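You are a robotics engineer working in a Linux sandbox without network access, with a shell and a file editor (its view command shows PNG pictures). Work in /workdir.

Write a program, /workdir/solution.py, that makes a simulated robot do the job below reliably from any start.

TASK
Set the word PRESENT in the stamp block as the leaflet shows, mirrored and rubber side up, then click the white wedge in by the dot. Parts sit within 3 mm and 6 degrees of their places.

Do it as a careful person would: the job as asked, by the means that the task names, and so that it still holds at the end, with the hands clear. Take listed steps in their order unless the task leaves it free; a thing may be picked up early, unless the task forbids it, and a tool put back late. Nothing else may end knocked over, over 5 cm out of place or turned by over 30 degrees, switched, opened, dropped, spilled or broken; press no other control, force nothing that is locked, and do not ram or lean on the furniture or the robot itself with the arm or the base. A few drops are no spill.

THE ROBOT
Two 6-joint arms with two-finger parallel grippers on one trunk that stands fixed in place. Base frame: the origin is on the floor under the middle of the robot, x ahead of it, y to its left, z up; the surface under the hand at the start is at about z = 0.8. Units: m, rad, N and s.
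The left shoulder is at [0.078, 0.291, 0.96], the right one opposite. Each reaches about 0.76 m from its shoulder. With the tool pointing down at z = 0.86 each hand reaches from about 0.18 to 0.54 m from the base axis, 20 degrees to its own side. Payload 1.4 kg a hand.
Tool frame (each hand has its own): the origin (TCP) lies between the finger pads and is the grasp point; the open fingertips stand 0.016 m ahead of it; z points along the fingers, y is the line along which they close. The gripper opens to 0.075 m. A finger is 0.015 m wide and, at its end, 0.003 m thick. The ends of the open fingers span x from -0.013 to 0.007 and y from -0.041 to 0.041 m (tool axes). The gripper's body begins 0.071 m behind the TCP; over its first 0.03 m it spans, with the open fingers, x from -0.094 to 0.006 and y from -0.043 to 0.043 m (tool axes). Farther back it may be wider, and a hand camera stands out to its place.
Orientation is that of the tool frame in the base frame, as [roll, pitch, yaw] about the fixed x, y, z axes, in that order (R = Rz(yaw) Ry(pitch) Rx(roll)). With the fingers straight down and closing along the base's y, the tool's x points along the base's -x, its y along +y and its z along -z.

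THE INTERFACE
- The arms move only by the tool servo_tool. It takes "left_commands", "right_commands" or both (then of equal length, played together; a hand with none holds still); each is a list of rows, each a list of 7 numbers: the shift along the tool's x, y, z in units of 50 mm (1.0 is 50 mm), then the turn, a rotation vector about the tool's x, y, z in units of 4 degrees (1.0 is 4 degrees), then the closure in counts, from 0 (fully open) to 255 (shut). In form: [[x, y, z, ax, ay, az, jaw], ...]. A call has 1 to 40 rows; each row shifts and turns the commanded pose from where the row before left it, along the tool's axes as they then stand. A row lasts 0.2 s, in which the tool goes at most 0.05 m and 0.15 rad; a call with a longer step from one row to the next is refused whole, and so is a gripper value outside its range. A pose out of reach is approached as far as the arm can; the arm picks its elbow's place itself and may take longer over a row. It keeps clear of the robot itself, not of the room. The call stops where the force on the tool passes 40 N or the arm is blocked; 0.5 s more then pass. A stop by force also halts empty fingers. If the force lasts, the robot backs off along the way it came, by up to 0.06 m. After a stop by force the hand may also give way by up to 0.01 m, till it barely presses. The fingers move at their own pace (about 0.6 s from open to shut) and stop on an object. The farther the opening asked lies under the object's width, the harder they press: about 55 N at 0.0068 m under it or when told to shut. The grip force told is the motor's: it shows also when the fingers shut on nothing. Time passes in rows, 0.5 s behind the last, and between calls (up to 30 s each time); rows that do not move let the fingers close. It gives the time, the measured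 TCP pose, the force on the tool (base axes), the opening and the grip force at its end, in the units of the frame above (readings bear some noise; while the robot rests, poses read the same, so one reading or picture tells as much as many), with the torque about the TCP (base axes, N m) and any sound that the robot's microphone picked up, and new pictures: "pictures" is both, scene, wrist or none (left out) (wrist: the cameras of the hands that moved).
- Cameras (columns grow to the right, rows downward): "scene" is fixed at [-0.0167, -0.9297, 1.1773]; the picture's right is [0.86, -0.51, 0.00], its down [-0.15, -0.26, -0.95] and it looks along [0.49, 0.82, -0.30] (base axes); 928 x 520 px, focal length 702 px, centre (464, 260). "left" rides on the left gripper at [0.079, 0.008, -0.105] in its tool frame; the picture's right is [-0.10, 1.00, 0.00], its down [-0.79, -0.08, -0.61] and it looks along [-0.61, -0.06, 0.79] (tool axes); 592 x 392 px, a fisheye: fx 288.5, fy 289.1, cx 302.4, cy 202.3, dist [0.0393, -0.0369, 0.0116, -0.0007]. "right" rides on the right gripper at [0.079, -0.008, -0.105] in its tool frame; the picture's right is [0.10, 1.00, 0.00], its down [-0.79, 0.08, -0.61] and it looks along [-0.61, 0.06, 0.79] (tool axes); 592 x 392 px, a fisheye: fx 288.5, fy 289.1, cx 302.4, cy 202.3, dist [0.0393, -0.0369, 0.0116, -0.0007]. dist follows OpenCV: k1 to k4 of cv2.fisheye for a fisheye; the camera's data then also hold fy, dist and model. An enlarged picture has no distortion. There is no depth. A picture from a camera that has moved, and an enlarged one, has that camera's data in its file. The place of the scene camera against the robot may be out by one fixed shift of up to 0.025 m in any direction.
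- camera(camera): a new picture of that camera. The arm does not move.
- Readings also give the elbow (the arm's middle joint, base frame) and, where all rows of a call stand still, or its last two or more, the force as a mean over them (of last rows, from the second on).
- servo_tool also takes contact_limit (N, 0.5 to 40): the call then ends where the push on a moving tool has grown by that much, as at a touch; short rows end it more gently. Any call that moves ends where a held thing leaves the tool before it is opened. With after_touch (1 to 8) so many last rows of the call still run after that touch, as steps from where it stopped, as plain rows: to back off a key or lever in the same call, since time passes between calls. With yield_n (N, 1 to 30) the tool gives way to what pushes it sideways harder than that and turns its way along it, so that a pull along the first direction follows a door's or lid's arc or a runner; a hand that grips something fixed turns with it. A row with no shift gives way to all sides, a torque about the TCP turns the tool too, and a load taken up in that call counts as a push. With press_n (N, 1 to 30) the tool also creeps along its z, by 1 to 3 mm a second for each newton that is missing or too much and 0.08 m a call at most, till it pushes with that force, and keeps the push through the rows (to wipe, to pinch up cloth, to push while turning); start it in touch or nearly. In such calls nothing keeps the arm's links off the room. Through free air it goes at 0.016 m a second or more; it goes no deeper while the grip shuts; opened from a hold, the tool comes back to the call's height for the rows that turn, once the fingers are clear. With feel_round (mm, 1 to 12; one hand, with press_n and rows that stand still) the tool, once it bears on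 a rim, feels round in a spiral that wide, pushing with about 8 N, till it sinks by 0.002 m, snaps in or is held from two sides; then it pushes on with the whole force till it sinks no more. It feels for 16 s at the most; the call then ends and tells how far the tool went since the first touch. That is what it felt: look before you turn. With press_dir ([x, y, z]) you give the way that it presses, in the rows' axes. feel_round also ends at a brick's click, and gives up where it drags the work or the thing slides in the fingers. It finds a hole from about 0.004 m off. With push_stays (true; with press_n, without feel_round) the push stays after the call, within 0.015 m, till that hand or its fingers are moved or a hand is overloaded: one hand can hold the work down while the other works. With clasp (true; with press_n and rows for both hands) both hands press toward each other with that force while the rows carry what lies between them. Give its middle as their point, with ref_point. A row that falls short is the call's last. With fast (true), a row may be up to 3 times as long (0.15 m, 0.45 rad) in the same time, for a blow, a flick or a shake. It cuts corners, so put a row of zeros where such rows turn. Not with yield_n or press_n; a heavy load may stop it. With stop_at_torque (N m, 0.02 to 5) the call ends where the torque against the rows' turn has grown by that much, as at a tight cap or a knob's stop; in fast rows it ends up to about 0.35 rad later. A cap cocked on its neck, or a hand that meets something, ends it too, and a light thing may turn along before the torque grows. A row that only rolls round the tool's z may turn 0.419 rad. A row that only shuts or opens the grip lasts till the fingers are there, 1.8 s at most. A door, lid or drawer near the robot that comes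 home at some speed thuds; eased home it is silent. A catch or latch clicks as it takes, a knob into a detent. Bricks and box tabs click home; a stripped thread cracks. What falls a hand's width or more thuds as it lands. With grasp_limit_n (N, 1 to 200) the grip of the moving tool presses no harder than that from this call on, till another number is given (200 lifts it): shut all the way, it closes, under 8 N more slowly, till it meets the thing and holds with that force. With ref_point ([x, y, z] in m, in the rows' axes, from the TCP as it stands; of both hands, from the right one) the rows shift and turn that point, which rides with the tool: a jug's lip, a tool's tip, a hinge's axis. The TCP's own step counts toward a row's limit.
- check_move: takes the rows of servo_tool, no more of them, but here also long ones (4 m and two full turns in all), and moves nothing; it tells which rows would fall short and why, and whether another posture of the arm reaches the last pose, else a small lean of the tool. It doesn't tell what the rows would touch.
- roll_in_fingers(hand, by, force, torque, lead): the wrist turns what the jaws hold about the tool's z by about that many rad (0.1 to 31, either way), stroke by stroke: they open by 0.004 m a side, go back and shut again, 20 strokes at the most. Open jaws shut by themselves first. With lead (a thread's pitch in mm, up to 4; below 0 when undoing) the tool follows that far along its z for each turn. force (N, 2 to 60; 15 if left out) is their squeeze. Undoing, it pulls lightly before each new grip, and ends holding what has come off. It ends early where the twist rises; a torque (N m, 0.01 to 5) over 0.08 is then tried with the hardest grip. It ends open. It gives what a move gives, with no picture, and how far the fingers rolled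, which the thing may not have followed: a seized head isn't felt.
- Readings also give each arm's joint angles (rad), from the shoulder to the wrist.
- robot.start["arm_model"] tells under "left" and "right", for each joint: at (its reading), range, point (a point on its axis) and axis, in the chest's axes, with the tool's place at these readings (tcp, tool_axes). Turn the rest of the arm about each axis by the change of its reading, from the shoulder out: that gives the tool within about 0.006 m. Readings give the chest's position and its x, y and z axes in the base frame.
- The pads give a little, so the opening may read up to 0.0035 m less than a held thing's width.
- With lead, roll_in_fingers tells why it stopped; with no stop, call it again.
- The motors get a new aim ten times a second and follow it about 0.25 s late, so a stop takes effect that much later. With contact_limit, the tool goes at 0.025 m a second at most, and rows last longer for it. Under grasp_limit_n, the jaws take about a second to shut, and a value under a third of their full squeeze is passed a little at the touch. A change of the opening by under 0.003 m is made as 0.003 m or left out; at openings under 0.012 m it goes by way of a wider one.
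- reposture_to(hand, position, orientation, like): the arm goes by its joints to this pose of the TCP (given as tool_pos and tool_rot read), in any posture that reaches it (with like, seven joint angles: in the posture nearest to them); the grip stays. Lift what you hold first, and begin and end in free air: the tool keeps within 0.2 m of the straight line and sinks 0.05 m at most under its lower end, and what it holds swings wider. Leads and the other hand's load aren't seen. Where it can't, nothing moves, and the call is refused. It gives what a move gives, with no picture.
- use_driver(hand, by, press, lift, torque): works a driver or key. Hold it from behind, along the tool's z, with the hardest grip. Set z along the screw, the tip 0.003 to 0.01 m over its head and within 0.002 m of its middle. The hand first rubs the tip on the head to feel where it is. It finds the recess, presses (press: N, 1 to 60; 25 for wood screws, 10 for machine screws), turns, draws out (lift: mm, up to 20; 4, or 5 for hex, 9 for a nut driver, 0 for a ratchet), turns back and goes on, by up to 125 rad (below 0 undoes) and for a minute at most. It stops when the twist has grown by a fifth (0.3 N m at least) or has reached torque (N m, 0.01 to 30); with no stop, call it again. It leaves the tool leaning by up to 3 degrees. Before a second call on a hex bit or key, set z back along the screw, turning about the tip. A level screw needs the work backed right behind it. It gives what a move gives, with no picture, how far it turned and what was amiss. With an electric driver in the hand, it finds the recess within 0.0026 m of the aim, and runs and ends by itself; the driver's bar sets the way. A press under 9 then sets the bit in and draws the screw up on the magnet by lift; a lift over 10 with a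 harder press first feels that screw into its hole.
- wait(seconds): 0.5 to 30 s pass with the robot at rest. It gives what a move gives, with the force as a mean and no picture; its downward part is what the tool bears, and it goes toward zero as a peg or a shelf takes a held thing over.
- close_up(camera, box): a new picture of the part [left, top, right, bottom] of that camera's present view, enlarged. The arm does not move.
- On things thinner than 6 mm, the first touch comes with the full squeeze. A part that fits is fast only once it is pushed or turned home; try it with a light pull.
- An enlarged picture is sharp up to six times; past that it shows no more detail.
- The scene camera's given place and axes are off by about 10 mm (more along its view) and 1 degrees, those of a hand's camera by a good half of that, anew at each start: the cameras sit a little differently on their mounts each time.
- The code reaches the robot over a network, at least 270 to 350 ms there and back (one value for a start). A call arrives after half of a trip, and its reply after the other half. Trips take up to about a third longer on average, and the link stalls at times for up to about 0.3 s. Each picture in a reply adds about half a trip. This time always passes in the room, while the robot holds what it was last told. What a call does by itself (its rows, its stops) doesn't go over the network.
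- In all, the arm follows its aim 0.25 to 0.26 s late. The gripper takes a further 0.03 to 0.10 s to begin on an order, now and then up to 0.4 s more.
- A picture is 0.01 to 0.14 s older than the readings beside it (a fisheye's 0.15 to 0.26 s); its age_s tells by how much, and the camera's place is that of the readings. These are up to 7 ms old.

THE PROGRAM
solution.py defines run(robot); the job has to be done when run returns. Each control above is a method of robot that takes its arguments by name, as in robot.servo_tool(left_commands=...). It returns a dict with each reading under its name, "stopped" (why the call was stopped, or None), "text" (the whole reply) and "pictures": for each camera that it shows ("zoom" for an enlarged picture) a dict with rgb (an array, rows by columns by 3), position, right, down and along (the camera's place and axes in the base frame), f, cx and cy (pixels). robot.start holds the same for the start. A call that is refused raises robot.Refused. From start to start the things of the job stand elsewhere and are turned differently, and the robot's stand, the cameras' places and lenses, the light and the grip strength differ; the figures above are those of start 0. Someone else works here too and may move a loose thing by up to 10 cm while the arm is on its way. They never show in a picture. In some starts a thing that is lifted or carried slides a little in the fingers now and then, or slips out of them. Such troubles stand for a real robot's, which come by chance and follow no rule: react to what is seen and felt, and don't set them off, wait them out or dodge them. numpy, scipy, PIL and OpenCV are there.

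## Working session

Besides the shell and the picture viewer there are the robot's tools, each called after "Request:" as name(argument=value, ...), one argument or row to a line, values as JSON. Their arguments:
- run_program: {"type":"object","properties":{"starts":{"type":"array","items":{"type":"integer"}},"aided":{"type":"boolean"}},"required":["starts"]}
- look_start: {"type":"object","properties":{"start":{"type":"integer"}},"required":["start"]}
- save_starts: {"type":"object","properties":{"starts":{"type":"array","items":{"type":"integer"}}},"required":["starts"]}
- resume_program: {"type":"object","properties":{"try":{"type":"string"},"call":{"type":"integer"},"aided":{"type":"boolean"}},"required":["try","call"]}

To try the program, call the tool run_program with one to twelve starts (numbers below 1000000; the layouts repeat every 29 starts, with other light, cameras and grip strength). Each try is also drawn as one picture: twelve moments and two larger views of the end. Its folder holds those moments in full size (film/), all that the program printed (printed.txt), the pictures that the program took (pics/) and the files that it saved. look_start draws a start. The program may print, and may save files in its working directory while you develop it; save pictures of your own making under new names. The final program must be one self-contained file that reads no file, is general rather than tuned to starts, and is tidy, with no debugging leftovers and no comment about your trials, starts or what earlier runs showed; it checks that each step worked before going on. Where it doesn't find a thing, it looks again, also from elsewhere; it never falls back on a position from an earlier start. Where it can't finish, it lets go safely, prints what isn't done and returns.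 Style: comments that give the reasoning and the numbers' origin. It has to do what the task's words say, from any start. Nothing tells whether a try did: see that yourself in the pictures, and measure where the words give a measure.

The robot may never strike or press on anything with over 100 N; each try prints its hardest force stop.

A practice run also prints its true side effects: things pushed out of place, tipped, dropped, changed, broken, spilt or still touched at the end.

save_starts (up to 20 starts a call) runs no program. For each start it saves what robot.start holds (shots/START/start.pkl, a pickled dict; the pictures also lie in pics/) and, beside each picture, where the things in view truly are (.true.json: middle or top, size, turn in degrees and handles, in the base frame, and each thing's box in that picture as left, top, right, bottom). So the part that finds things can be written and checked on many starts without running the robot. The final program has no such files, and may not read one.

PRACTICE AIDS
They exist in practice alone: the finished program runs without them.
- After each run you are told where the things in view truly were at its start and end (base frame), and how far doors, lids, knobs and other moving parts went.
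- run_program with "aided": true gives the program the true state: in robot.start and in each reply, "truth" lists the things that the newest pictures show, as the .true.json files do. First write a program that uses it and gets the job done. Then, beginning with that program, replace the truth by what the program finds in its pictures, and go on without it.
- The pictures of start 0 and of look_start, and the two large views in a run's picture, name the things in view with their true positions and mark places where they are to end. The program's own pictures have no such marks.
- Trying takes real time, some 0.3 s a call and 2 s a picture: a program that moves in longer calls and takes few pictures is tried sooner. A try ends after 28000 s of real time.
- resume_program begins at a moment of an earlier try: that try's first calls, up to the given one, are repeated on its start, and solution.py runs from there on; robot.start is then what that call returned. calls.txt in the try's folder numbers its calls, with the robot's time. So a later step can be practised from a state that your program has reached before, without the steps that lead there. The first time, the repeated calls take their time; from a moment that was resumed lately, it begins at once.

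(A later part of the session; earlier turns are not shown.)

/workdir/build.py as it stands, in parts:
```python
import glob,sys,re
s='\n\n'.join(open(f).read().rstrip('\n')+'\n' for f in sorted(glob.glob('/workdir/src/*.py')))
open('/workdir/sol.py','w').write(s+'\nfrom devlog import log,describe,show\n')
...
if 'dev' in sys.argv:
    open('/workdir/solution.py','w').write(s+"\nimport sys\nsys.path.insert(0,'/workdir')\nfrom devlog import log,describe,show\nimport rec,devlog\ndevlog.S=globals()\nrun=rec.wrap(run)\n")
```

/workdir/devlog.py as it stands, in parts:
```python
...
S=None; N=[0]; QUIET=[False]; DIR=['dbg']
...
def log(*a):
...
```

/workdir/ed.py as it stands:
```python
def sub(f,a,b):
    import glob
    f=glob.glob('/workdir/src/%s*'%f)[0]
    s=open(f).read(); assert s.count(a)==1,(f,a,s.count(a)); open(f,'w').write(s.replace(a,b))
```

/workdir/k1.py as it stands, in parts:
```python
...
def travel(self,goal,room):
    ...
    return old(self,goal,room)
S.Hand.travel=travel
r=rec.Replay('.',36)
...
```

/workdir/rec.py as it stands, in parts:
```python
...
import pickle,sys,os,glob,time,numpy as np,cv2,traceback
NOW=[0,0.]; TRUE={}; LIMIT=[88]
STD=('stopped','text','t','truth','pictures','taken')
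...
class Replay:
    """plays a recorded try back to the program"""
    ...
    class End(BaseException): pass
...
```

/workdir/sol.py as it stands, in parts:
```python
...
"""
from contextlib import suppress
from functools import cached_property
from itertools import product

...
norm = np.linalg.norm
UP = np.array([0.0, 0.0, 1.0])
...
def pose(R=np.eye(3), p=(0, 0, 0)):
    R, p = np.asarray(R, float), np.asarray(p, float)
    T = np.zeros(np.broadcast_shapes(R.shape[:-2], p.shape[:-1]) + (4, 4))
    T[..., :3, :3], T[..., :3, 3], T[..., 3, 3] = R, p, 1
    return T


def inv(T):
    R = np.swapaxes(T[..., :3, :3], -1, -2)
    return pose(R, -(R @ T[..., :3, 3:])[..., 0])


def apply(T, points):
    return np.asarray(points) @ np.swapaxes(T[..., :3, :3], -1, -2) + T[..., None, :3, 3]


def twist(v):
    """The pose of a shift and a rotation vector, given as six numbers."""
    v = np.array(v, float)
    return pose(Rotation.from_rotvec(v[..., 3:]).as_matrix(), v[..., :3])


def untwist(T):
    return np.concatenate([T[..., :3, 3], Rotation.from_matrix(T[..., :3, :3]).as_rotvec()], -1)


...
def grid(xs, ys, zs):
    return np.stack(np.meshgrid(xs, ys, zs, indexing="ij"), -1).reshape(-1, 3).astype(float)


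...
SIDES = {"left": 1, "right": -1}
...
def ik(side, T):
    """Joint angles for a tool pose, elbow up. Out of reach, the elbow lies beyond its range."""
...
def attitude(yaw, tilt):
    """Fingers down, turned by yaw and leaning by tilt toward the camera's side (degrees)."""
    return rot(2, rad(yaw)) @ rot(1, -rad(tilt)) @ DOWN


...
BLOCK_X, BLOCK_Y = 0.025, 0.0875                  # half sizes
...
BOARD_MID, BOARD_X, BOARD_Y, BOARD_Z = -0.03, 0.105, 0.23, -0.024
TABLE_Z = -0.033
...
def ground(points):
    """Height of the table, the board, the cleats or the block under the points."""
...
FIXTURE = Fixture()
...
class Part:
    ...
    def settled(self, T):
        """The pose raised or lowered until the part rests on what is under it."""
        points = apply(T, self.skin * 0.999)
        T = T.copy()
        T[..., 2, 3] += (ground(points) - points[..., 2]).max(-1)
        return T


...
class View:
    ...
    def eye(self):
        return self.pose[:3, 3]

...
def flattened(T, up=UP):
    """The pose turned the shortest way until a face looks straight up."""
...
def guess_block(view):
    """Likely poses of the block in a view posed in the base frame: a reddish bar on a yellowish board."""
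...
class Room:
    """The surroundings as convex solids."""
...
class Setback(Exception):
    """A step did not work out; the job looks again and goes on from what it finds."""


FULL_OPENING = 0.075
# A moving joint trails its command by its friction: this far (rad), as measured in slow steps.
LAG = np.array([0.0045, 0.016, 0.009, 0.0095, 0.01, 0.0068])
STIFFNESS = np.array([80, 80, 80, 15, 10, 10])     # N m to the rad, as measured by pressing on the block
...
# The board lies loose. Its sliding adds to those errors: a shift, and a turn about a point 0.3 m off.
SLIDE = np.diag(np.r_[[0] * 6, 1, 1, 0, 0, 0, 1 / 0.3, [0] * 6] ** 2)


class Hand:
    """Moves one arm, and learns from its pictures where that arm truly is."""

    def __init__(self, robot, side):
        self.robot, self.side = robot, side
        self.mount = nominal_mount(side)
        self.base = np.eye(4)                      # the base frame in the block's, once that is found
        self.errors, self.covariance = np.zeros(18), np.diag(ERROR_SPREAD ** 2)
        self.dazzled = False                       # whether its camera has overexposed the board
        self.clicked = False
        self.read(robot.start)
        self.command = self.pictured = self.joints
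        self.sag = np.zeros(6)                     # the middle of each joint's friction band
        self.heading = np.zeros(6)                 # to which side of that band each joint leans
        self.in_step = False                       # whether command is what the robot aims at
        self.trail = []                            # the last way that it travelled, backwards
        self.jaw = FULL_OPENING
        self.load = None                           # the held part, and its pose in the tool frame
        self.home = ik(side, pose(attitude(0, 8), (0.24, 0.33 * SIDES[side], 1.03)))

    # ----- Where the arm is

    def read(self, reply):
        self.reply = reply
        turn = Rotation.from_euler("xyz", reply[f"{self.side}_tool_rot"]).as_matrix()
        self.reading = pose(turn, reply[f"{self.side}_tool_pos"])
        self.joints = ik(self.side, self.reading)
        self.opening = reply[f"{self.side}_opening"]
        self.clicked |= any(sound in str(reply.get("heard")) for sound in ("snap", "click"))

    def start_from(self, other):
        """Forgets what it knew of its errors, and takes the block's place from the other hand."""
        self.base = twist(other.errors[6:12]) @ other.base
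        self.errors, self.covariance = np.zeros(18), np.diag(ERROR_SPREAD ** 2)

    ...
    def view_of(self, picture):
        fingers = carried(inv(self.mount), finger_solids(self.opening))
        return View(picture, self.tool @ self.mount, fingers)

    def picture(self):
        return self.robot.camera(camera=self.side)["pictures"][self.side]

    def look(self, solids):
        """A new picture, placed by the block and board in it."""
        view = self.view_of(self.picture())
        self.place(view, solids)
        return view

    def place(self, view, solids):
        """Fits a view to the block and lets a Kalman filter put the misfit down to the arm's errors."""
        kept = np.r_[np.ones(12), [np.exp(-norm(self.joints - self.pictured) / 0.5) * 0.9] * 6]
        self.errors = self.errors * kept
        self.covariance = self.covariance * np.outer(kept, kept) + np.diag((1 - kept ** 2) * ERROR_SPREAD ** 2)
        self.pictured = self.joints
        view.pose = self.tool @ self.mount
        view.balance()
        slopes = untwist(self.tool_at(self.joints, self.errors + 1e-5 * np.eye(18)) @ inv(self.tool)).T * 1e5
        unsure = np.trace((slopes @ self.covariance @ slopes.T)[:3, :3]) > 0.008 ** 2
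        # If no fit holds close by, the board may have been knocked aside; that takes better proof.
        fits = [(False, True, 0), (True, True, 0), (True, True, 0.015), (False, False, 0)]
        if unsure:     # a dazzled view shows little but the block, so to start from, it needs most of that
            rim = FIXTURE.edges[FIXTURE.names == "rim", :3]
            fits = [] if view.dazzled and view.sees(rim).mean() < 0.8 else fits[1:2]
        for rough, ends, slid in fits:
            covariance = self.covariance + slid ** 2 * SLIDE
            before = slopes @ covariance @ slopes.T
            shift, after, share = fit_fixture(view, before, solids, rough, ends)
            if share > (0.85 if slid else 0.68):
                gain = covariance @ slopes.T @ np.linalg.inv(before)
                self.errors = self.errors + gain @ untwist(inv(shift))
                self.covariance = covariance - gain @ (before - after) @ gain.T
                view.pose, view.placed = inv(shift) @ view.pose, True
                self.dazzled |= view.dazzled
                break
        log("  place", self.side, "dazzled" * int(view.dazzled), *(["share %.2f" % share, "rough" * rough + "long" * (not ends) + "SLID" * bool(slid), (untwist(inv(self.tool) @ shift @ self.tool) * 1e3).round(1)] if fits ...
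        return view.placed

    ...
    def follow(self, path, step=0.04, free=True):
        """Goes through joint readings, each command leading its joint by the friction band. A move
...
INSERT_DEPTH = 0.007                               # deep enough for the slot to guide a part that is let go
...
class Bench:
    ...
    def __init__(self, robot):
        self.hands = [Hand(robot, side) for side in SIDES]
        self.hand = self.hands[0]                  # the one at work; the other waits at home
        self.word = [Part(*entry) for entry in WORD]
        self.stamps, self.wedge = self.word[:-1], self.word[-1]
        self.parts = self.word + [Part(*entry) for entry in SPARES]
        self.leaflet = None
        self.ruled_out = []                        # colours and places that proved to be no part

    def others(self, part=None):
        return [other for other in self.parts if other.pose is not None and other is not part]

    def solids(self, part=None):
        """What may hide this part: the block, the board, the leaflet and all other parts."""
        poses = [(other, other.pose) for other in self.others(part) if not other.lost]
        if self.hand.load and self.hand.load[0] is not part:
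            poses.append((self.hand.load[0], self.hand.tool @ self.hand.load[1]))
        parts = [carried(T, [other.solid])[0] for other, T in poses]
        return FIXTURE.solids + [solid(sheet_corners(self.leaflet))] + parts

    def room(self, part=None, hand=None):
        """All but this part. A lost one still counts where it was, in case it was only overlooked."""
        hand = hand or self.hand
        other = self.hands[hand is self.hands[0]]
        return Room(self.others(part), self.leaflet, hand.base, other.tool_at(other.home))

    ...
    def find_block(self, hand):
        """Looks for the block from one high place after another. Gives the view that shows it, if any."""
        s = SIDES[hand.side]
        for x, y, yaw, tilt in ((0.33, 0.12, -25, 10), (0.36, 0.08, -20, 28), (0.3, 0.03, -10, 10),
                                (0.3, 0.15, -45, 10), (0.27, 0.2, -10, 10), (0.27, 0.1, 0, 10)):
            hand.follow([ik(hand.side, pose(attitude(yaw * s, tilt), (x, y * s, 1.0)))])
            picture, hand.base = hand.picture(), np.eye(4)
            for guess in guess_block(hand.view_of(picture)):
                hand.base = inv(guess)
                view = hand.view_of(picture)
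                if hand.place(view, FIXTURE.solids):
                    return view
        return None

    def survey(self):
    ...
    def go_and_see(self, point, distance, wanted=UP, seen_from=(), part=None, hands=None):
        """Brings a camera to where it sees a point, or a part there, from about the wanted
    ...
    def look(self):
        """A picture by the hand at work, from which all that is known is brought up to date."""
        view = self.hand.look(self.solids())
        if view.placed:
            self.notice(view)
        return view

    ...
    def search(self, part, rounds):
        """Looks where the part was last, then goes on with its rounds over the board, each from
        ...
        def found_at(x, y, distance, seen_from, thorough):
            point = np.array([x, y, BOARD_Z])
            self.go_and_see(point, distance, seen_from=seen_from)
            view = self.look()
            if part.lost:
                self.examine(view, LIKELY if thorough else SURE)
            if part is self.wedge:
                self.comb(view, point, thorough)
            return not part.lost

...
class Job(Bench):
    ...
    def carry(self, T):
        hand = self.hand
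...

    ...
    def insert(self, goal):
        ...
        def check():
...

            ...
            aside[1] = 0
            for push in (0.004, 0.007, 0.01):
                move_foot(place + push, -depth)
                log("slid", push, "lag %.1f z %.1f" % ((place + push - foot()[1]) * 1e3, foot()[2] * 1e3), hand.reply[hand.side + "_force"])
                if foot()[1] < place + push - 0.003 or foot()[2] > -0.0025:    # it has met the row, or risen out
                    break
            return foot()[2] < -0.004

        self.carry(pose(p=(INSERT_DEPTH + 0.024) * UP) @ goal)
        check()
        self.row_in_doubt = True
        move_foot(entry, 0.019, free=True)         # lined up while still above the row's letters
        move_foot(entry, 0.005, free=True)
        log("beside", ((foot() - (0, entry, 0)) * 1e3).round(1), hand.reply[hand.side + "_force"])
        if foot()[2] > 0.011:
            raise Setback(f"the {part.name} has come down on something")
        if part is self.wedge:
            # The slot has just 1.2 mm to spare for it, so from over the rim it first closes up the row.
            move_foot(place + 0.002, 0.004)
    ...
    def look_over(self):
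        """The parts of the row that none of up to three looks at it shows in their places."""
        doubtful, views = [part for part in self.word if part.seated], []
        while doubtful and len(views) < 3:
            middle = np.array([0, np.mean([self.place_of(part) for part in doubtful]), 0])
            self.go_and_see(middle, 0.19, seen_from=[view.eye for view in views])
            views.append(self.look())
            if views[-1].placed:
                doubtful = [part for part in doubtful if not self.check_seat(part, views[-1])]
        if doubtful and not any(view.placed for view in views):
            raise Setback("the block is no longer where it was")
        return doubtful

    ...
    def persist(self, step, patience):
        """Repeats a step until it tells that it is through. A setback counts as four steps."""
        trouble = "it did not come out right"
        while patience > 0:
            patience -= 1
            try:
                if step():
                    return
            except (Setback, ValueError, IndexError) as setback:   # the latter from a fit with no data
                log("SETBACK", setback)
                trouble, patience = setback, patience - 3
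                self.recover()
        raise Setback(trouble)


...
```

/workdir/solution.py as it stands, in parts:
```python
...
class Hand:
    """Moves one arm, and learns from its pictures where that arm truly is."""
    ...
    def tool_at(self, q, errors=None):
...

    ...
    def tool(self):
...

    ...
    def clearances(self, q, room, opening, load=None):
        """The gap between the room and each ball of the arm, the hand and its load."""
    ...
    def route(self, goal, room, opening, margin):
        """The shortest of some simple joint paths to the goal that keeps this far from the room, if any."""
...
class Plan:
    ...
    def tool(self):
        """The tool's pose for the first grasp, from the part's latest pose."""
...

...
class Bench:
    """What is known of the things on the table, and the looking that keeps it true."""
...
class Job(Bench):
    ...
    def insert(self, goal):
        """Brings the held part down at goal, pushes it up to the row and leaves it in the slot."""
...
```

View /workdir/m3.png

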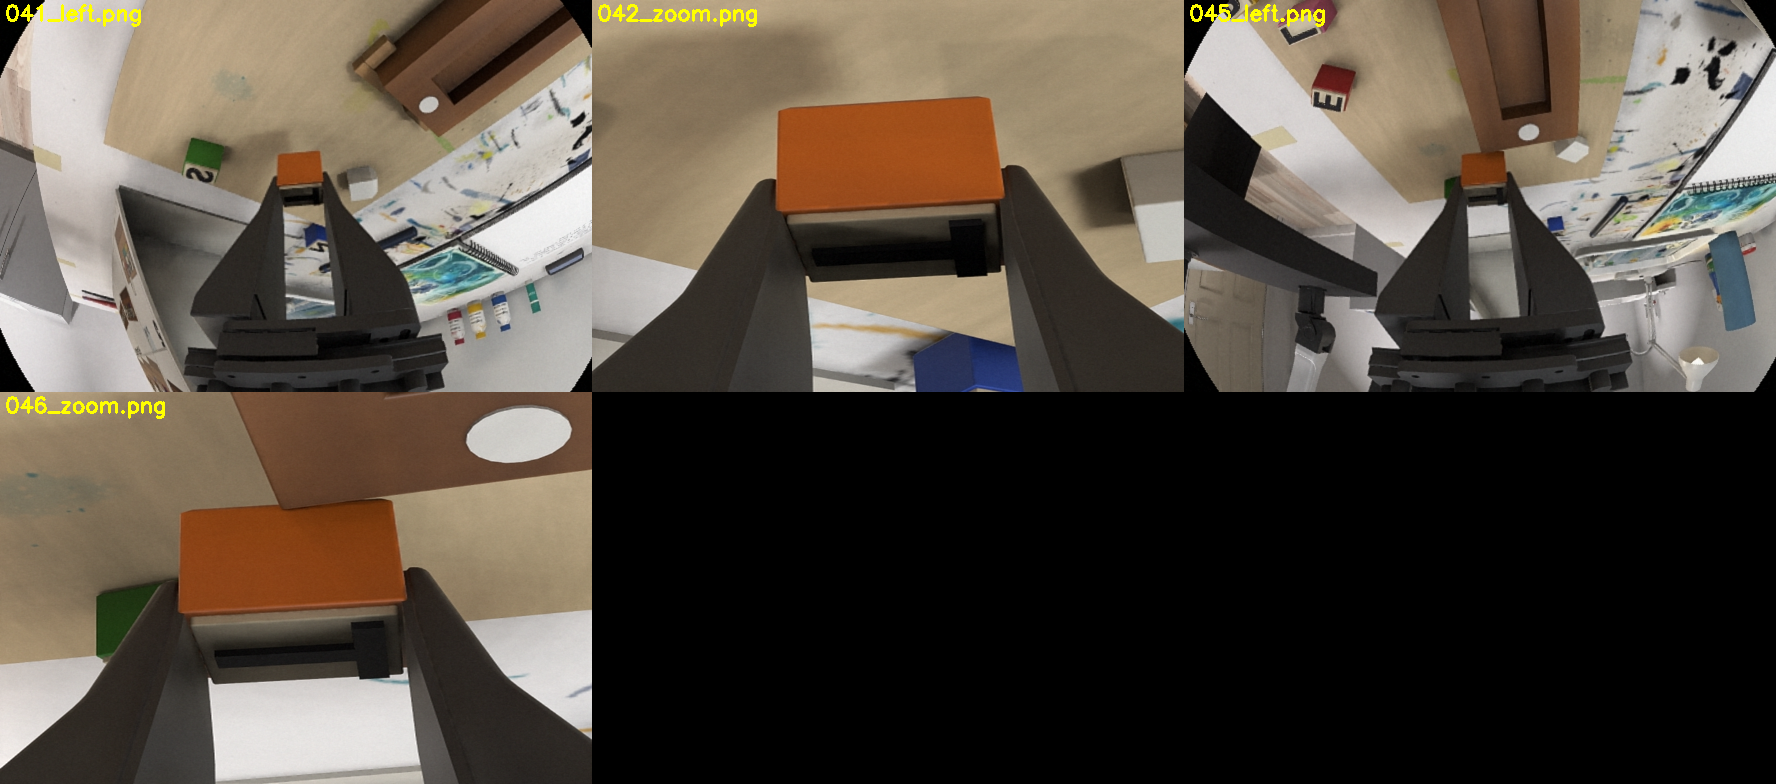

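```bash
cd /workdir && python3 - <<'EOF'
import glob,re,collections
first=collections.Counter(); runs=collections.Counter(); n=0
for f in sorted(glob.glob('runs/02[5-9]_*/log.txt')):
    n+=1; L=open(f).read().split('\n'); want=False; streak=0; best=0
    for i,l in enumerate(L):
        if 'destination' in l and ' True ' in l: want=True
        if 'SETBACK' in l: want=False
        m=re.search(r'place (left|right) (dazzled)? ?(share (\S+)|no fit)',l)
        if m:
            ok=m.group(4) is not None and float(m.group(4))>0.68
            if want:
                first[(ok,bool(m.group(2)))]+=1; want=False
                if not ok: print('insert unplaced',f,l[:90])
            streak=0 if ok else streak+(not m.group(2)); best=max(best,streak)
    runs[best]+=1
    if best>2: print('streak',best,f)
print(n,first,runs)
EOF
grep -n "def guess_block" -A42 sol.py; grep -n "^class Room" -A32 sol.py; grep -n "def ground" -A8 sol.py; grep -n "def flattened" -A10 sol.py; grep -n "def settled" -A10 sol.py; grep -n "def sheet_corners" -A8 sol.py
```

```text
streak 3 runs/025_start138/log.txt
streak 3 runs/025_start143/log.txt
streak 3 runs/025_start145/log.txt
insert unplaced runs/025_start146/log.txt [298 475]   place right  share 0.68 long [ 0.3  1.8 -0.3  4.2  2.9  7. ]
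streak 3 runs/025_start147/log.txt
streak 3 runs/026_start320/log.txt
insert unplaced runs/026_start321/log.txt [436 719]   place right  share 0.68  [ 0.7  0.7 -0.3  1.7  3.2  4.6]
insert unplaced runs/026_start327/log.txt [361 612]   place right  share 0.68  [ 2.  -0.5  0.7  6.1  4.8  1. ]
insert unplaced runs/027_start354/log.txt [132 241]   place right  share 0.42 long [-0.6  2.7  1.3 -8.1 -0.4  0.3]
streak 3 runs/027_start354/log.txt
insert unplaced runs/027_start355/log.txt [185 355]   place right  share 0.68  [ 2.7 -0.8  1.4 -2.2  3.5 -3.6]
streak 3 runs/027_start359/log.txt
insert unplaced runs/028_start383/log.txt [260 459]   place right  share 0.25 long [ 1.1 -0.2  2.1  8.1  7.2  3.2]
insert unplaced runs/028_start386/log.txt [260 466]   place left  share 0.29 long [-0.1  0.1 -0.2  2.3 -0.4  2.9]
insert unplaced runs/028_start394/log.txt [331 540]   place right  share 0.66 long [ 0.2  1.1 -0.4  2.   2.4  4.6]
streak 3 runs/028_start399/log.txt
insert unplaced runs/028_start400/log.txt [361 631]   place right  share 0.68 rough [-0.9 -0.2 -1.  -2.   1.6  5.2]
insert unplaced runs/028_start403/log.txt [435 770]   place right  share 0.68 long [ 0.1  0.7 -0.2 -0.4  0.9  3.2]
insert unplaced runs/028_start413/log.txt [466 870]   place right  share 0.65 long [ 0.5  0.7 -0.5  4.2  1.9  6.5]
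streak 3 runs/028_start413/log.txt
streak 3 runs/029_start151/log.txt
streak 3 runs/029_start436/log.txt
insert unplaced runs/029_start441/log.txt [353 588]   place right  share 0.68  [-0.6  0.5 -0.4 -0.4  2.2  3.9]
streak 4 runs/029_start441/log.txt
streak 3 runs/029_start452/log.txt
60 Counter({(True, False): 480, (False, False): 12, (True, True): 2}) Counter({1: 27, 3: 12, 0: 10, 2: 10, 4: 1})
877:def guess_block(view):
878-    """Likely poses of the block in a view posed in the base frame: a reddish bar on a yellowish board."""
879-    cell = 0.004
880-    points, rgb, seen = plan_view(view, np.arange(0.15, 0.85, cell), np.arange(-0.55, 0.55, cell), 0.8 - TABLE_Z - 0.01)
881-    logs = np.log(rgb + 6)
882-    red = (logs[..., 0] - logs[..., 1]).clip(0, 0.45)
883-    yellow = (logs[..., 0] - logs[..., 2]).clip(0, 0.45)
884-    red, yellow = (np.where(seen, m, m[seen].mean()).astype(np.float32) for m in (red, yellow))
885-    found = []
886-    for yaw in rad(np.arange(-30, 31, 6)):
887-        x, y, _ = (grid(np.arange(-45, 46), np.arange(-72, 73), [0]) * cell @ rot(2, yaw)).T.reshape(3, 91, 145)
888-        score = 0
889-        for image, outside in ((red, np.maximum(np.abs(x) - BLOCK_X, np.abs(y) - BLOCK_Y)),
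890-                               (yellow, np.maximum(np.abs(x - BOARD_MID) - BOARD_X, np.abs(y) - BOARD_Y))):
891-            inner, ring = outside < 0, (outside > 0.005) & (outside < 0.035)
892-            score = score + cv2.filter2D(image, -1, (inner / inner.sum() - ring / ring.sum()).astype(np.float32))
893-        best = np.unravel_index(score.argmax(), score.shape)
894-        found.append((score[best], pose(rot(2, yaw), points[best] + 0.01 * UP)))
895-    return [T for _, T in ranked(found)[:3]]
896-
897-
898-def slide_along(view, T, solids, spread):
899-    """The long edges fit as well at any shift along the slot, so the short ones are tried at each."""
900-    edges = FIXTURE.edges[FIXTURE.short]
901-    edges = edges[~hidden(view.eye, apply(T, edges[:, :3]), carried(T, solids))]
902-    shifts = np.arange(-80, 81) * 0.0005
903-    poses = T @ pose(p=np.outer(shifts, (0, 1, 0)))
904-    points = apply(poses, edges[:, :3])
905-    pixels = view.pixels(points)
906-    across = unit(view.pixels(apply(poses, edges[:, :3] + 1e-4 * edges[:, 3:])) - pixels)[..., ::-1] * [0.7, -0.7]
907-    steepness = norm(sample(view.tone, pixels + across) - sample(view.tone, pixels - across), axis=-1) / 1.4
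908-    seen = view.sees(points.reshape(-1, 3)).reshape(steepness.shape)
909-    votes = (seen * (ramp(steepness, 0.1, 0.6) - 0.3)).sum(1)
910-    # A shift has to win six points more than staying does, and yet more if it is beyond the spread.
911-    return poses[(votes - 6 * ramp(np.abs(shifts), 0, 0.004) - 0.15 * (shifts / spread) ** 2).argmax()]
912-
913-
914-def fit_fixture(view, covariance, solids, rough, ends):
915-    """How the block and board seem displaced in a view, the covariance of that, and the share of
916-    their edges that fit. If rough, their colours first draw the fit in from 30 pixels away.
917-    Without ends, only the edges along the slot are used."""
918-    T, prior = np.eye(4), np.linalg.inv(covariance)
919-    logs = np.log(view.tone ** 2 + 4)
1044:class Room:
1045-    """The surroundings as convex solids."""
1046-
1047-    def __init__(self, parts, leaflet, base, parked):
1048-        """parts: those that stand in the way; base: the robot's; parked: the other hand's tool pose."""
1049-        things = [grid((BOARD_MID - BOARD_X, BOARD_MID + BOARD_X), (-BOARD_Y, BOARD_Y), (-0.1, BOARD_Z)),
1050-                  grid((-BLOCK_X, BLOCK_X), (-BLOCK_Y, BLOCK_Y), (-0.1, 0)),
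1051-                  # The painter's things behind the board: pens and a lid close by, then a jar, then bottles.
1052-                  grid((0.145, 0.5), (-0.6, 0.6), (-0.1, TABLE_Z + 0.02)),
1053-                  grid((0.086, 0.5), (0.165, 0.26), (-0.1, TABLE_Z + 0.016)),
1054-                  grid((0.135, 0.5), (0.08, 0.2), (-0.1, TABLE_Z + 0.09)),
1055-                  grid((0.24, 0.5), (-0.6, 0.6), (-0.1, 0.25)),
1056-                  apply(base, grid((0, 0.17), (-0.46, 0.46), (0.8, 0.9))),       # the beam that bears the arms
1057-                  apply(parked, grid((-0.11, 0.11), (-0.07, 0.07), (-0.3, 0.03)))]
1058-        things += [grid((-CLEAT_X, CLEAT_X), (s * SLOT_Y, s * CLEAT_Y), (-0.1, CLEAT_Z)) for s in (1, -1)]
1059-        # The stand: its sheet, its foot plate, and the space between its two props.
1060-        foot = grid((LEAFLET_FOOT, -LEAFLET_FOOT), (-LEAFLET_HALF, LEAFLET_HALF), (-0.1, 0.003))
1061-        props = [(x, y, z) for x, z in ((LEAFLET_FOOT, 0), (0.03, 0.22), (-LEAFLET_FOOT, 0)) for y in (-0.135, 0.135)]
1062-        things += [sheet_corners(leaflet), apply(leaflet, foot), apply(leaflet, props)]
1063-        self.sheet = solid(sheet_corners(leaflet))
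1064-        # A stamp's rubber is narrower than its body, so its box ends at the plate.
1065-        boxes = [apply(part.pose, grid((-1, 1), (-1, 1), (-1, 0.9)) * part.half) for part in parts]
1066-        self.fixed, self.loose = ([(corners.min(0) - 0.07, corners.max(0) + 0.07, solid(corners).astype(np.float32))
1067-                                   for corners in group] for group in (things, boxes))
1068-
1069-    def gaps(self, points, only_parts=False):
1070-        """The distance of each point from the nearest solid, up to 7 cm."""
1071-        flat = points.reshape(-1, 3).astype(np.float32)
1072-        x, y, z = np.ascontiguousarray(flat.T)
1073-        gaps = np.full_like(z, 0.07) if only_parts else np.minimum(z - TABLE_Z, 0.07)
1074-        for low, high, planes in self.loose if only_parts else self.fixed + self.loose:
1075-            near = np.flatnonzero((x > low[0]) & (x < high[0]) & (y > low[1]) & (y < high[1]) & (z < high[2]))
1076-            beyond = planes[:, :3] @ flat[near].T + planes[:, 3:]
241:def ground(points):
242-    """Height of the table, the board, the cleats or the block under the points."""
243-    x, y = np.abs(points[..., 0]), np.abs(points[..., 1])
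244-    z = np.where((np.abs(points[..., 0] - BOARD_MID) < BOARD_X) & (y < BOARD_Y), BOARD_Z, TABLE_Z)
245-    z = np.where((x < CLEAT_X) & (y < CLEAT_Y) & (y > SLOT_Y) & (x > 0.008), CLEAT_Z, z)
246-    z = np.where((x < BLOCK_X) & (y < BLOCK_Y), 0.0, z)
247-    # The slot counts as a little larger, or a part seen slightly off in it would be put on its rim.
248-    return np.where((x < SLOT_X + 0.0012) & (y < SLOT_Y + 0.002), SLOT_Z, z)
249-
550:def flattened(T, up=UP):
551-    """The pose turned the shortest way until a face looks straight up."""
552-    along = up @ T[:3, :3]
553-    axis = np.abs(along).argmax()
554-    about = unit(np.cross(T[:3, axis] * np.sign(along[axis]), up))
555-    turn = Rotation.from_rotvec(about * np.arccos(min(1, abs(along[axis])))).as_matrix()
556-    return pose(turn @ T[:3, :3], T[:3, 3])
557-
558-
559-def by_a_step(point, radius):
560-    """Whether a part within radius (mm) of the point could lean on a step of the ground."""
351:    def settled(self, T):
352-        """The pose raised or lowered until the part rests on what is under it."""
353-        points = apply(T, self.skin * 0.999)
354-        T = T.copy()
355-        T[..., 2, 3] += (ground(points) - points[..., 2]).max(-1)
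356-        return T
357-
358-
359-def finger_solids(opening):
360-    """The gripper as far as it shows in its own camera (tool frame)."""
361-    # Sections of a finger: z, front x, back x, thickness.
1038:def sheet_corners(leaflet):
1039-    """The leaflet's sheet, taken as 14 mm thick so that it cannot slip between the hand's balls."""
1040-    corners = grid((-0.006, 0.008), (-LEAFLET_HALF - 0.003, LEAFLET_HALF + 0.003), (0, LEAFLET_LENGTH))
1041-    return apply(leaflet @ pose(rot(1, rad(30)), (LEAFLET_FOOT, 0, 0)), corners)
1042-
1043-
1044-class Room:
1045-    """The surroundings as convex solids."""
1046-
```

```bash
cd /workdir && cp -r src src_030 && sed -n 1,40p src/0_head.py | grep -n "import" && cat > e33.py <<'EOF'
from ed import sub
import glob
sub('0','from contextlib import suppress\n','from contextlib import suppress\nfrom copy import copy\n')
room=[f for f in sorted(glob.glob('src/*.py')) if 'class Room' in open(f).read()][0][4]
sub(room,'''    def __init__(self, parts, leaflet, base, parked):
        """parts: those that stand in the way; base: the robot's; parked: the other hand's tool pose."""
        things = [grid((BOARD_MID - BOARD_X, BOARD_MID + BOARD_X), (-BOARD_Y, BOARD_Y), (-0.1, BOARD_Z)),
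                  grid((-BLOCK_X, BLOCK_X), (-BLOCK_Y, BLOCK_Y), (-0.1, 0)),
                  # The painter's things behind the board: pens and a lid close by, then a jar, then bottles.
                  grid((0.145, 0.5), (-0.6, 0.6), (-0.1, TABLE_Z + 0.02)),
                  grid((0.086, 0.5), (0.165, 0.26), (-0.1, TABLE_Z + 0.016)),
                  grid((0.135, 0.5), (0.08, 0.2), (-0.1, TABLE_Z + 0.09)),
                  grid((0.24, 0.5), (-0.6, 0.6), (-0.1, 0.25)),
''','''    def __init__(self, parts, leaflet, table, base, parked):
        """parts: those that stand in the way; table: where the block stood at first; base: the
        robot's; parked: the other hand's tool pose."""
        things = [grid((BOARD_MID - BOARD_X, BOARD_MID + BOARD_X), (-BOARD_Y, BOARD_Y), (-0.1, BOARD_Z)),
                  grid((-BLOCK_X, BLOCK_X), (-BLOCK_Y, BLOCK_Y), (-0.1, 0)),
                  # The painter's things behind the board: pens and a lid close by, then a jar, then bottles.
                  apply(table, grid((0.145, 0.5), (-0.6, 0.6), (-0.1, TABLE_Z + 0.02))),
                  apply(table, grid((0.086, 0.5), (0.165, 0.26), (-0.1, TABLE_Z + 0.016))),
                  apply(table, grid((0.135, 0.5), (0.08, 0.2), (-0.1, TABLE_Z + 0.09))),
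                  apply(table, grid((0.24, 0.5), (-0.6, 0.6), (-0.1, 0.25))),
''')
sub('7','''    """A step did not work out; the job looks again and goes on from what it finds."""
''','''    """A step did not work out; the job looks again and goes on from what it finds."""


class BlockLost(Setback):
    """The block shows from none of the places that overlook the table."""
''')
sub('7','''        self.home = ik(side, pose(attitude(0, 8), (0.24, 0.33 * SIDES[side], 1.03)))
''','''        self.home = ik(side, pose(attitude(0, 8), (0.24, 0.33 * SIDES[side], 1.03)))
        self.lookouts = [ik(side, pose(attitude(yaw * SIDES[side], tilt), (x, y * SIDES[side], 1.0)))
                         for x, y, yaw, tilt in LOOKOUTS]
''')
sub('7','''SLIDE = np.diag(np.r_[[0] * 6, 1, 1, 0, 0, 0, 1 / 0.3, [0] * 6] ** 2)
''','''SLIDE = np.diag(np.r_[[0] * 6, 1, 1, 0, 0, 0, 1 / 0.3, [0] * 6] ** 2)
# High places from which the left camera overlooks the table: x, y (base frame), yaw and tilt.
LOOKOUTS = [(0.33, 0.12, -25, 10), (0.36, 0.08, -20, 28), (0.3, 0.03, -10, 10),
            (0.3, 0.15, -45, 10), (0.27, 0.2, -10, 10), (0.27, 0.1, 0, 10)]
''')
sub('7','''    def place(self, view, solids):
''','''    def spot_block(self, solids):
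        """Seeks the block all over a new picture. Gives the view, placed by it, if it shows."""
        picture, self.base = self.picture(), np.eye(4)
        for guess in guess_block(self.view_of(picture)):
            self.base = inv(guess)
            view = self.view_of(picture)
            if self.place(view, solids):
                return view
        return None

    def place(self, view, solids):
''')
sub('9','''        self.leaflet = None
''','''        self.leaflet, self.table = None, np.eye(4)
        self.unplaced = 0                          # views in a row that the block did not fit
''')
sub('9','Room(self.others(part), self.leaflet, hand.base,','Room(self.others(part), self.leaflet, self.table, hand.base,')
sub('9','''        s = SIDES[hand.side]
        for x, y, yaw, tilt in ((0.33, 0.12, -25, 10), (0.36, 0.08, -20, 28), (0.3, 0.03, -10, 10),
                                (0.3, 0.15, -45, 10), (0.27, 0.2, -10, 10), (0.27, 0.1, 0, 10)):
            hand.follow([ik(hand.side, pose(attitude(yaw * s, tilt), (x, y * s, 1.0)))])
            picture, hand.base = hand.picture(), np.eye(4)
            for guess in guess_block(hand.view_of(picture)):
                hand.base = inv(guess)
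                view = hand.view_of(picture)
                if hand.place(view, FIXTURE.solids):
                    return view
        return None
''','''        for q in hand.lookouts:
            hand.follow([q])
            view = hand.spot_block(FIXTURE.solids)
            if view:
                return view
        return None

    def confirm_block(self):
        """Looks from high up whether the loose board still lies where it did. If it has been moved,
        all that is known is referred to its new place, and the step ends with a Setback."""
        hand, view = self.hand, None
        if hand.dazzled:                           # such a camera often misses the block anyway
            return
        for q in hand.lookouts:
            with suppress(Setback):                # there may be no free way to this one
                hand.travel(q, self.room())
                scout = copy(hand)                 # it starts afresh, while the hand keeps what it has learnt
                scout.start_from(hand)
                view = scout.spot_block(self.solids())
            if view:
                break
        else:
            raise BlockLost("the stamp block is no longer to be found")
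        shift = flattened(view.pose @ inv(hand.tool @ hand.mount))      # from the old frame to the new
        shift[2, 3], self.unplaced = 0, 0
        ends = grid([0], (-BLOCK_Y, BLOCK_Y), [0])
        log("confirm", (shift[:2, 3] * 1e3).round(1), np.degrees(untwist(shift)[5]).round(1))
        if norm(apply(shift, ends) - ends, axis=1).max() < 0.015:       # any view's own fit copes with less
            return
        for either in self.hands:
            errors = twist(either.errors[6:12])
            either.base = inv(errors) @ shift @ errors @ either.base
            either.covariance += 0.008 ** 2 * SLIDE
        self.leaflet, self.table = shift @ self.leaflet, shift @ self.table
        for part in self.others():                 # what lies on the board has gone with it, the rest has not
            if ground(part.pose[:3, 3]) == TABLE_Z:
                part.pose = part.settled(shift @ part.pose)
        self.ruled_out.clear()
        self.look()
        raise Setback("the board has been moved")
''')
sub('9','''        view = self.hand.look(self.solids())
        if view.placed:
''','''        view = self.hand.look(self.solids())
        self.unplaced = 0 if view.placed else self.unplaced + 1
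        if view.placed:
''')
sub('9','''            point = np.array([x, y, BOARD_Z])
            self.go_and_see(point, distance, seen_from=seen_from)
''','''            if self.unplaced > 5:                  # a few are usual, as the block is not in every view
                self.confirm_block()
            point = np.array([x, y, BOARD_Z])
            self.go_and_see(point, distance, seen_from=seen_from)
''')
sub('9','''        self.carry(pose(p=(INSERT_DEPTH + 0.024) * UP) @ goal)
        check()
''','''        above = pose(p=(INSERT_DEPTH + 0.024) * UP) @ goal
        self.carry(above)
        check()
        if self.unplaced:                          # nothing goes down on a block that has not been seen
            self.confirm_block()
            self.carry(above)
            check()
''')
sub('9','''            raise Setback("the block is no longer where it was")
''','''            self.confirm_block()
            raise Setback("the row cannot be made out")
''')
sub('9','''A setback counts as four steps."""''','''A setback counts as four steps, and
        a vain search for the block, without which nothing can be done, as forty."""''')
sub('9','''                trouble, patience = setback, patience - 3
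''','''                trouble, patience = setback, patience - (39 if isinstance(setback, BlockLost) else 3)
''')
EOF
PYTHONPATH=. python3 e33.py && grep -n "Room(" src/*.py && python3 build.py && cat > hyb.py <<'EOF'
"""dev harness: replays a recorded try up to a call, then goes on with the live (resumed) robot"""
import rec
def wrap(fn,S,folder,n):
    def run(robot):
        class Hybrid:
            Refused=robot.Refused
            def __init__(s): s.r=rec.Replay(folder); s.start=s.r.start; s.k=0
            def __getattr__(s,name):
                def g(**kw):
                    s.k+=1
                    if s.k<n: return getattr(s.r,name)(**kw)
                    if s.k==n: print('LIVE from here',name); return robot.start
                    return getattr(robot,name)(**kw)
                return g
        h=Hybrid(); look=S['Hand'].look
        def look2(self,solids):
            if h.k==n: self.in_step=False
            return look(self,solids)
        S['Hand'].look=look2
        return rec.wrap(fn)(h)
    return run
EOF
sed -i 's/LIMIT=\[88\]/LIMIT=[175]/' rec.py && python3 build.py dev && sed -i 's#^run=rec.wrap(run)#import hyb\nrun=hyb.wrap(run,globals(),"/workdir/runs/032_start515",35)#' solution.py && tail -5 solution.py && cp sol.py sol_033.py && sed 's/sol_032/sol_033/; s/Replay(.\..,36)/Replay(".",46)/; s/^S.Hand.travel=travel//' k1.py > k2.py && timeout 100 python3 k2.py
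```

```text
12:from contextlib import suppress
13:from functools import cached_property
14:from itertools import product
16:import cv2
17:import numpy as np
18:from scipy import sparse
19:from scipy.spatial import ConvexHull
20:from scipy.spatial.transform import Rotation
src/9_job.py:44:        return Room(self.others(part), self.leaflet, self.table, hand.base, other.tool_at(other.home))
from devlog import log,describe,show
import rec,devlog
devlog.S=globals()
import hyb
run=hyb.wrap(run,globals(),"/workdir/runs/032_start515",35)
end end
```

Request:
resume_program(
  try="031_start515",
  call=35,
  aided=true,
)

```text
start 515: the program ran to its end; ended at 170 s after 45 calls; force stops 0; side effects: none; picture: runs/033_start515/film.png
truly, at the start (base frame, m): orange letter stamp middle [0.478, -0.057, 0.821], turned -46.0 degrees; blue letter stamp middle [0.579, -0.154, 0.812], turned -83.0 degrees; red letter stamp middle [0.4, 0.043, 0.821], turned -130.0 degrees; green letter stamp middle [0.438, -0.104, 0.821], turned 102.0 degrees; red letter stamp middle [0.557, 0.35, 0.811], turned -173.0 degrees; yellow letter stamp middle [0.391, 0.125, 0.821], turned -180.0 degrees; teal letter stamp middle [0.47, 0.225, 0.821], turned -97.0 degrees; locking wedge middle [0.544, -0.066, 0.816], turned 50.0 degrees; stamp leaflet middle [0.497, -0.4, 0.933], turned -86.0 degrees; purple letter stamp middle [0.415, 0.28, 0.821], turned -78.0 degrees; pink letter stamp middle [0.413, 0.09, 0.821], turned -95.0 degrees; type board middle [0.475, 0.09, 0.808], turned -90.0 degrees; stamp block middle [0.505, 0.09, 0.821], turned -90.0 degrees; felt pen middle [0.659, -0.173, 0.806], turned -6.0 degrees; gesso jar lid middle [0.638, 0.302, 0.807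], turned -90.0 degrees; crumpled paper towel middle [0.683, -0.409, 0.818], its own corners [[0.664, -0.377, 0.804], [0.655, -0.425, 0.809], [0.72, -0.419, 0.804], [0.723, -0.389, 0.824]], 41% lying open
truly, at the end (base frame, m): orange letter stamp middle [0.52, 0.261, 0.836], turned -87.0 degrees; blue letter stamp middle [0.579, -0.154, 0.812], turned -83.0 degrees; red letter stamp middle [0.423, 0.147, 0.821], turned -126.0 degrees; green letter stamp middle [0.47, 0.003, 0.821], turned 105.0 degrees; red letter stamp middle [0.561, 0.446, 0.811], turned -176.0 degrees; yellow letter stamp middle [0.408, 0.228, 0.821], turned -176.0 degrees; teal letter stamp middle [0.481, 0.333, 0.821], turned -93.0 degrees; locking wedge middle [0.573, 0.047, 0.816], turned 54.0 degrees; purple letter stamp middle [0.422, 0.384, 0.821], turned -74.0 degrees; stamp leaflet middle [0.497, -0.4, 0.933], turned -86.0 degrees; pink letter stamp middle [0.433, 0.194, 0.821], turned -91.0 degrees; type board middle [0.495, 0.199, 0.808], turned -86.0 degrees; stamp block middle [0.523, 0.201, 0.825], turned -88.0 degrees
[80 170]   follow [  7. -10.   1.   2.  -2.   5.] [-1. -3. -2.  2.  1.  0.] True True
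real 207 s, cpu 36 s, 375 MB
```

```bash
cd /workdir && cp final_030.py solution.py && d=$(ls -d runs/033* | head -1) && echo $d && grep -v "follow\|settle" $d/log.txt | sed -n '/LIVE/,$p' | cut -c1-170 | head -110
```

```text
runs/033_start515
LIVE from here servo_tool
[35] ODD None {'arm_model': {'left': {'at': [0.21136, 0.15184, 0.0, 1.4584, 1.52455, 1.5797, 0.21136], 'range': [[-2.58309, 3.01942], [-1.53589, 2.05949], [0.0, 0.0], [0.
[36 75]   place left  share 0.13 long [ 0.   1.2  0.1 -1.5 -0.1  0.6]
[37 75] load T 0.79 [-1.5 -0.  -1. ] 3.0 (2.0 23.4 41.8) yaw -92 tilt 6 ERR [ 28.4 114.8  15.8] dyaw 4 ttilt 8 
[40 99]   place left  share 0.69 rough [-13.4  -1.7  -6.7  12.9   2.6 -47.2]
[40 99] confirm [ -21.6 -108.5] -3.1
[41 99]   place left  share 0.79 rough [-2.9  0.  -2.6  1.7 -2.7 -7.2]
[41 99] SETBACK the board has been moved
[43 102]   place left  share 0.78  [-0.7  1.1 -0.9  3.   2.9 -1.1]
[44 102] load T 0.81 [0.1 0.  0. ] 4.0 (-195.1 -67.5 168.4) yaw -28 tilt 11 ERR [-1.5  3.7 -0.6] dyaw -1 ttilt 9 
[46 106]   place left  share 0.51 long [-0.2 -0.2 -2.6 -4.6 -7.8  0.6]
[47 106] load T 0.81 [ 0. -0. -0.] 1.0 (-108.8 -150.7 9.3) yaw -28 tilt 0 ERR [-3.4  1.7  1.3] dyaw -2 ttilt 1 
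[52 116]   place left  share 0.68 rough [-3.2  2.3 -0.1  1.6  5.1 -2.7]
[52 116]   adopt T 0.71 (-111.2 -152.9 -12.0) yaw -27 tilt 0 ERR [-6.8  0.5  4. ] dyaw -1 ttilt 0
[53 116] inspect T left 0.87 rival 0.76 (-111.0 -152.6 -12.3) yaw -28 tilt 0 ERR [-6.6  0.8  3.7] dyaw -2 ttilt 0 
[53 116] plan T 0.16 left [0. 1. 0.] tilt 15 [-0.07  -0.134 30.   ]
[55 122]   place left  share 0.54 long [ 1.2 -0.6 -3.4 -3.1 -6.8  2.3]
[56 122] check T 0.92 1.2 (-110.4 -153.1 -12.9) yaw -28 tilt 0 ERR [-6.   0.3  3.1] dyaw -2 ttilt 0 
[59 128]   place left  share 0.55 long [ 2.3 -0.7 -3.  -7.9 -7.4  0.5]
[60 128] check T 0.73 0.7 (-110.9 -153.2 -13.2) yaw -28 tilt 1 ERR [-6.5  0.2  2.8] dyaw -2 ttilt 0 
[61 130] grip T 21.0 of 22.0 50.8
[63 133]   place left  share 0.52 long [ 0.7 -0.4 -3.  -3.2 -7.  -1.2]
[64 133] load T 0.88 [-0.   0.3  0.1] 0.0 (-110.2 -152.4 15.8) yaw -28 tilt 1 ERR [-5.8  1.1  2.8] dyaw -2 ttilt 1 
[64 133] destination -0.64 True (0.0 52.6 5.0) yaw -90 tilt 0 tilt 15
[66 138]   place left  share 0.73 long [ 0.2  1.   0.3 -8.7  6.7  0.1]
[66 138]   adopt R 0.77 (-114.9 33.4 -12.0) yaw 178 tilt 0 ERR [-1.9  1.4  4. ] dyaw -4 ttilt 0
[67 138] load T 0.86 [0.1 0.  0. ] 5.0 (-0.0 51.5 36.8) yaw -90 tilt 0 ERR [ 0.1 -1.6  4.8] dyaw -2 ttilt 2 
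[69 144] beside [-0.1 -0.2  4.1] [1.1, -0.3, 1.6]
[70 144]   place left  share 0.67 long [ 0.1 -0.   0.2 -1.9  2.3  1.9]
[71 144] load T 0.84 [-0.1  0.   0. ] -1.0 (0.2 52.4 16.0) yaw -90 tilt 0 ERR [ 0.3 -1.7  4. ] dyaw -2 ttilt 1 
[73 148]   place left  share 0.74 long [ 0.   0.3  0.1 -2.4  1.2  0.6]
[74 148] load T 0.72 [ 0.1 -0.   0. ] 3.0 (0.2 53.1 5.9) yaw -90 tilt 0 ERR [ 0.3 -0.9  3.9] dyaw -2 ttilt 1 
[74 148] down [ 0.2  0.6 -6.1] [0. 0. 0.] [0.1 0.1 0. ] [0.0, 0.8, 2.2]
[75 151] slid 0.004 lag 3.0 z -7.4 [1.4, -1.5, -1.4]
[78 155]   place left  share 0.59 long [-0.3 -0.1 -0.8  2.8 -1.  13.3]
[79 155] seat T 0.90 expected 0.90 True (0.7 60.1 3.2) yaw -90 tilt 0 ERR [1.6 0.  4.2] dyaw -1 ttilt 3 
[79 155] SETBACK no camera can be brought to see that place
[79 155] SETBACK no camera can be brought to see that place
[79 155] SETBACK no camera can be brought to see that place
[79 155] SETBACK no camera can be brought to see that place
[79 155] SETBACK no camera can be brought to see that place
[79 155] SETBACK no camera can be brought to see that place
[79 155] SETBACK no camera can be brought to see that place
[79 155] SETBACK no camera can be brought to see that place
[79 155] SETBACK no camera can be brought to see that place
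[79 155] SETBACK no camera can be brought to see that place
[79 155] SETBACK no camera can be brought to see that place
[79 155] SETBACK no camera can be brought to see that place
[79 155] SETBACK no camera can be brought to see that place
[79 155] SETBACK no camera can be brought to see that place
[79 155] SETBACK no camera can be brought to see that place
[79 155] SETBACK no camera can be brought to see that place
[79 155] SETBACK no camera can be brought to see that place
[79 155] SETBACK no camera can be brought to see that place
[79 155] SETBACK no camera can be brought to see that place
[79 155] SETBACK no camera can be brought to see that place
[79 155] SETBACK no camera can be brought to see that place
[79 155] SETBACK no camera can be brought to see that place
[79 155] SETBACK no camera can be brought to see that place
[79 155] SETBACK no camera can be brought to see that place
[79 155] SETBACK no camera can be brought to see that place
[79 155] SETBACK no camera can be brought to see that place
[79 155] SETBACK no camera can be brought to see that place
[79 155] SETBACK no camera can be brought to see that place
[79 155] SETBACK no camera can be brought to see that place
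Not done: no camera can be brought to see that place. Not in place: N, E, S, E, R, P, wedge.
real 207 s, cpu 36 s, 375 MB
```

```bash
cd /workdir && cmp solution.py final_030.py && cat > k3.py <<'EOF'
import sys,os,numpy as np,io,contextlib
os.chdir('/workdir/runs/033_start515'); sys.path.insert(0,'/workdir')
import rec,devlog,sol_033 as S
devlog.S=vars(S); rec.LIMIT[0]=1e9
out=sys.stdout
r=rec.Replay('.')
look=S.Hand.look
def look2(self,solids):
    if r.n==35: self.in_step=False
    return look(self,solids)
S.Hand.look=look2
gs=S.Bench.go_and_see; route=S.Hand.route
def gs2(self,point,*a,**k):
    if r.n<79: return gs(self,point,*a,**k)
    print('point',point,'hand',self.hand.side,'leaflet',self.leaflet.round(3),'table',self.table.round(3),file=out)
    for h in self.hands: print(h.side,'base',(S.twist(h.errors[6:12])@h.base).round(3),'tool',h.tool[:3,3].round(3),'min clr',h.clearances(h.joints,self.room(hand=h),0.075).min(),h.dazzled,file=out)
    def r2(h,q,room,o,m):
        p=route(h,q,room,o,m); print('  route',h.side,h.tool_at(q)[:3,3].round(3),p is not None,file=out); return p
    S.Hand.route=r2
    try: gs(self,point,*a,**k)
    except S.Setback as e: print('SB',e,file=out)
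    raise r.End('done')
S.Bench.go_and_see=gs2
with contextlib.redirect_stdout(io.StringIO()):
    try: S.run(r)
    except BaseException as e: print('end',repr(e),file=out)
EOF
timeout 100 python3 k3.py
```

```text
point [ 0.04  -0.356 -0.021] hand left leaflet [[ 0.999 -0.032 -0.    -0.056]
 [ 0.032  0.999 -0.    -0.594]
 [ 0.     0.     1.    -0.033]
 [ 0.     0.     0.     1.   ]] table [[ 0.999  0.053 -0.    -0.022]
 [-0.053  0.999 -0.    -0.108]
 [ 0.     0.     1.     0.   ]
 [ 0.     0.     0.     1.   ]]
left base [[ 0.998  0.062 -0.009 -0.524]
 [-0.062  0.998 -0.004 -0.162]
 [ 0.009  0.005  1.    -0.835]
 [ 0.     0.     0.     1.   ]] tool [0.001 0.065 0.054] min clr 0.025000000298023226 False
right base [[ 0.999  0.034 -0.003 -0.543]
 [-0.034  0.999  0.    -0.179]
 [ 0.003  0.     1.    -0.834]
 [ 0.     0.     0.     1.   ]] tool [-0.31  -0.516  0.202] min clr 0.025000000298023226 False
  route right [ 0.023 -0.333  0.01 ] False
  route right [ 0.024 -0.336  0.012] False
  route right [ 0.004 -0.32   0.022] False
SB no camera can be brought to see that place
end End('done')
```

```bash
cd /workdir && mv src src_unverified_refind && cp -r src_030 src && cp final_030.py solution.py && python3 -m py_compile solution.py && cmp solution.py final_030.py && echo "solution.py is the verified file" && grep -nE "devlog|import rec|hyb|open\(|truth|^\s*log\(|pickle" solution.py; grep -nE "^(import|from) " solution.py; python3 lint.py solution.py; cat runs/031_start515/printed.txt; cat runs/03[01]_*/printed.txt | sort | uniq -c
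```

```text
solution.py is the verified file
1842:    def is_open(self, part, place, view):
1859:                 for part, place in product(parts, places) if self.is_open(part, place, view)]
1860:        found = [(score, T, part) for score, T, part in found if score > least and self.is_open(part, T[:3, 3], view)]
1872:                         if part.lost and colour in (None, part.colour) and self.is_open(part, place, view)]
12:from contextlib import suppress
13:from functools import cached_property
14:from itertools import product
16:import cv2
17:import numpy as np
18:from scipy import sparse
19:from scipy.spatial import ConvexHull
20:from scipy.spatial.transform import Rotation
unused globals {'run'}
unused attrs set()
unknown attrs set()
long lines []
Not done: the T is not as it was. Not in place: T, N, E, S, E, R, P, wedge.
      1 Not done: the T is not as it was. Not in place: T, N, E, S, E, R, P, wedge.
     23 PRESENT is set, and the wedge has clicked in.
```

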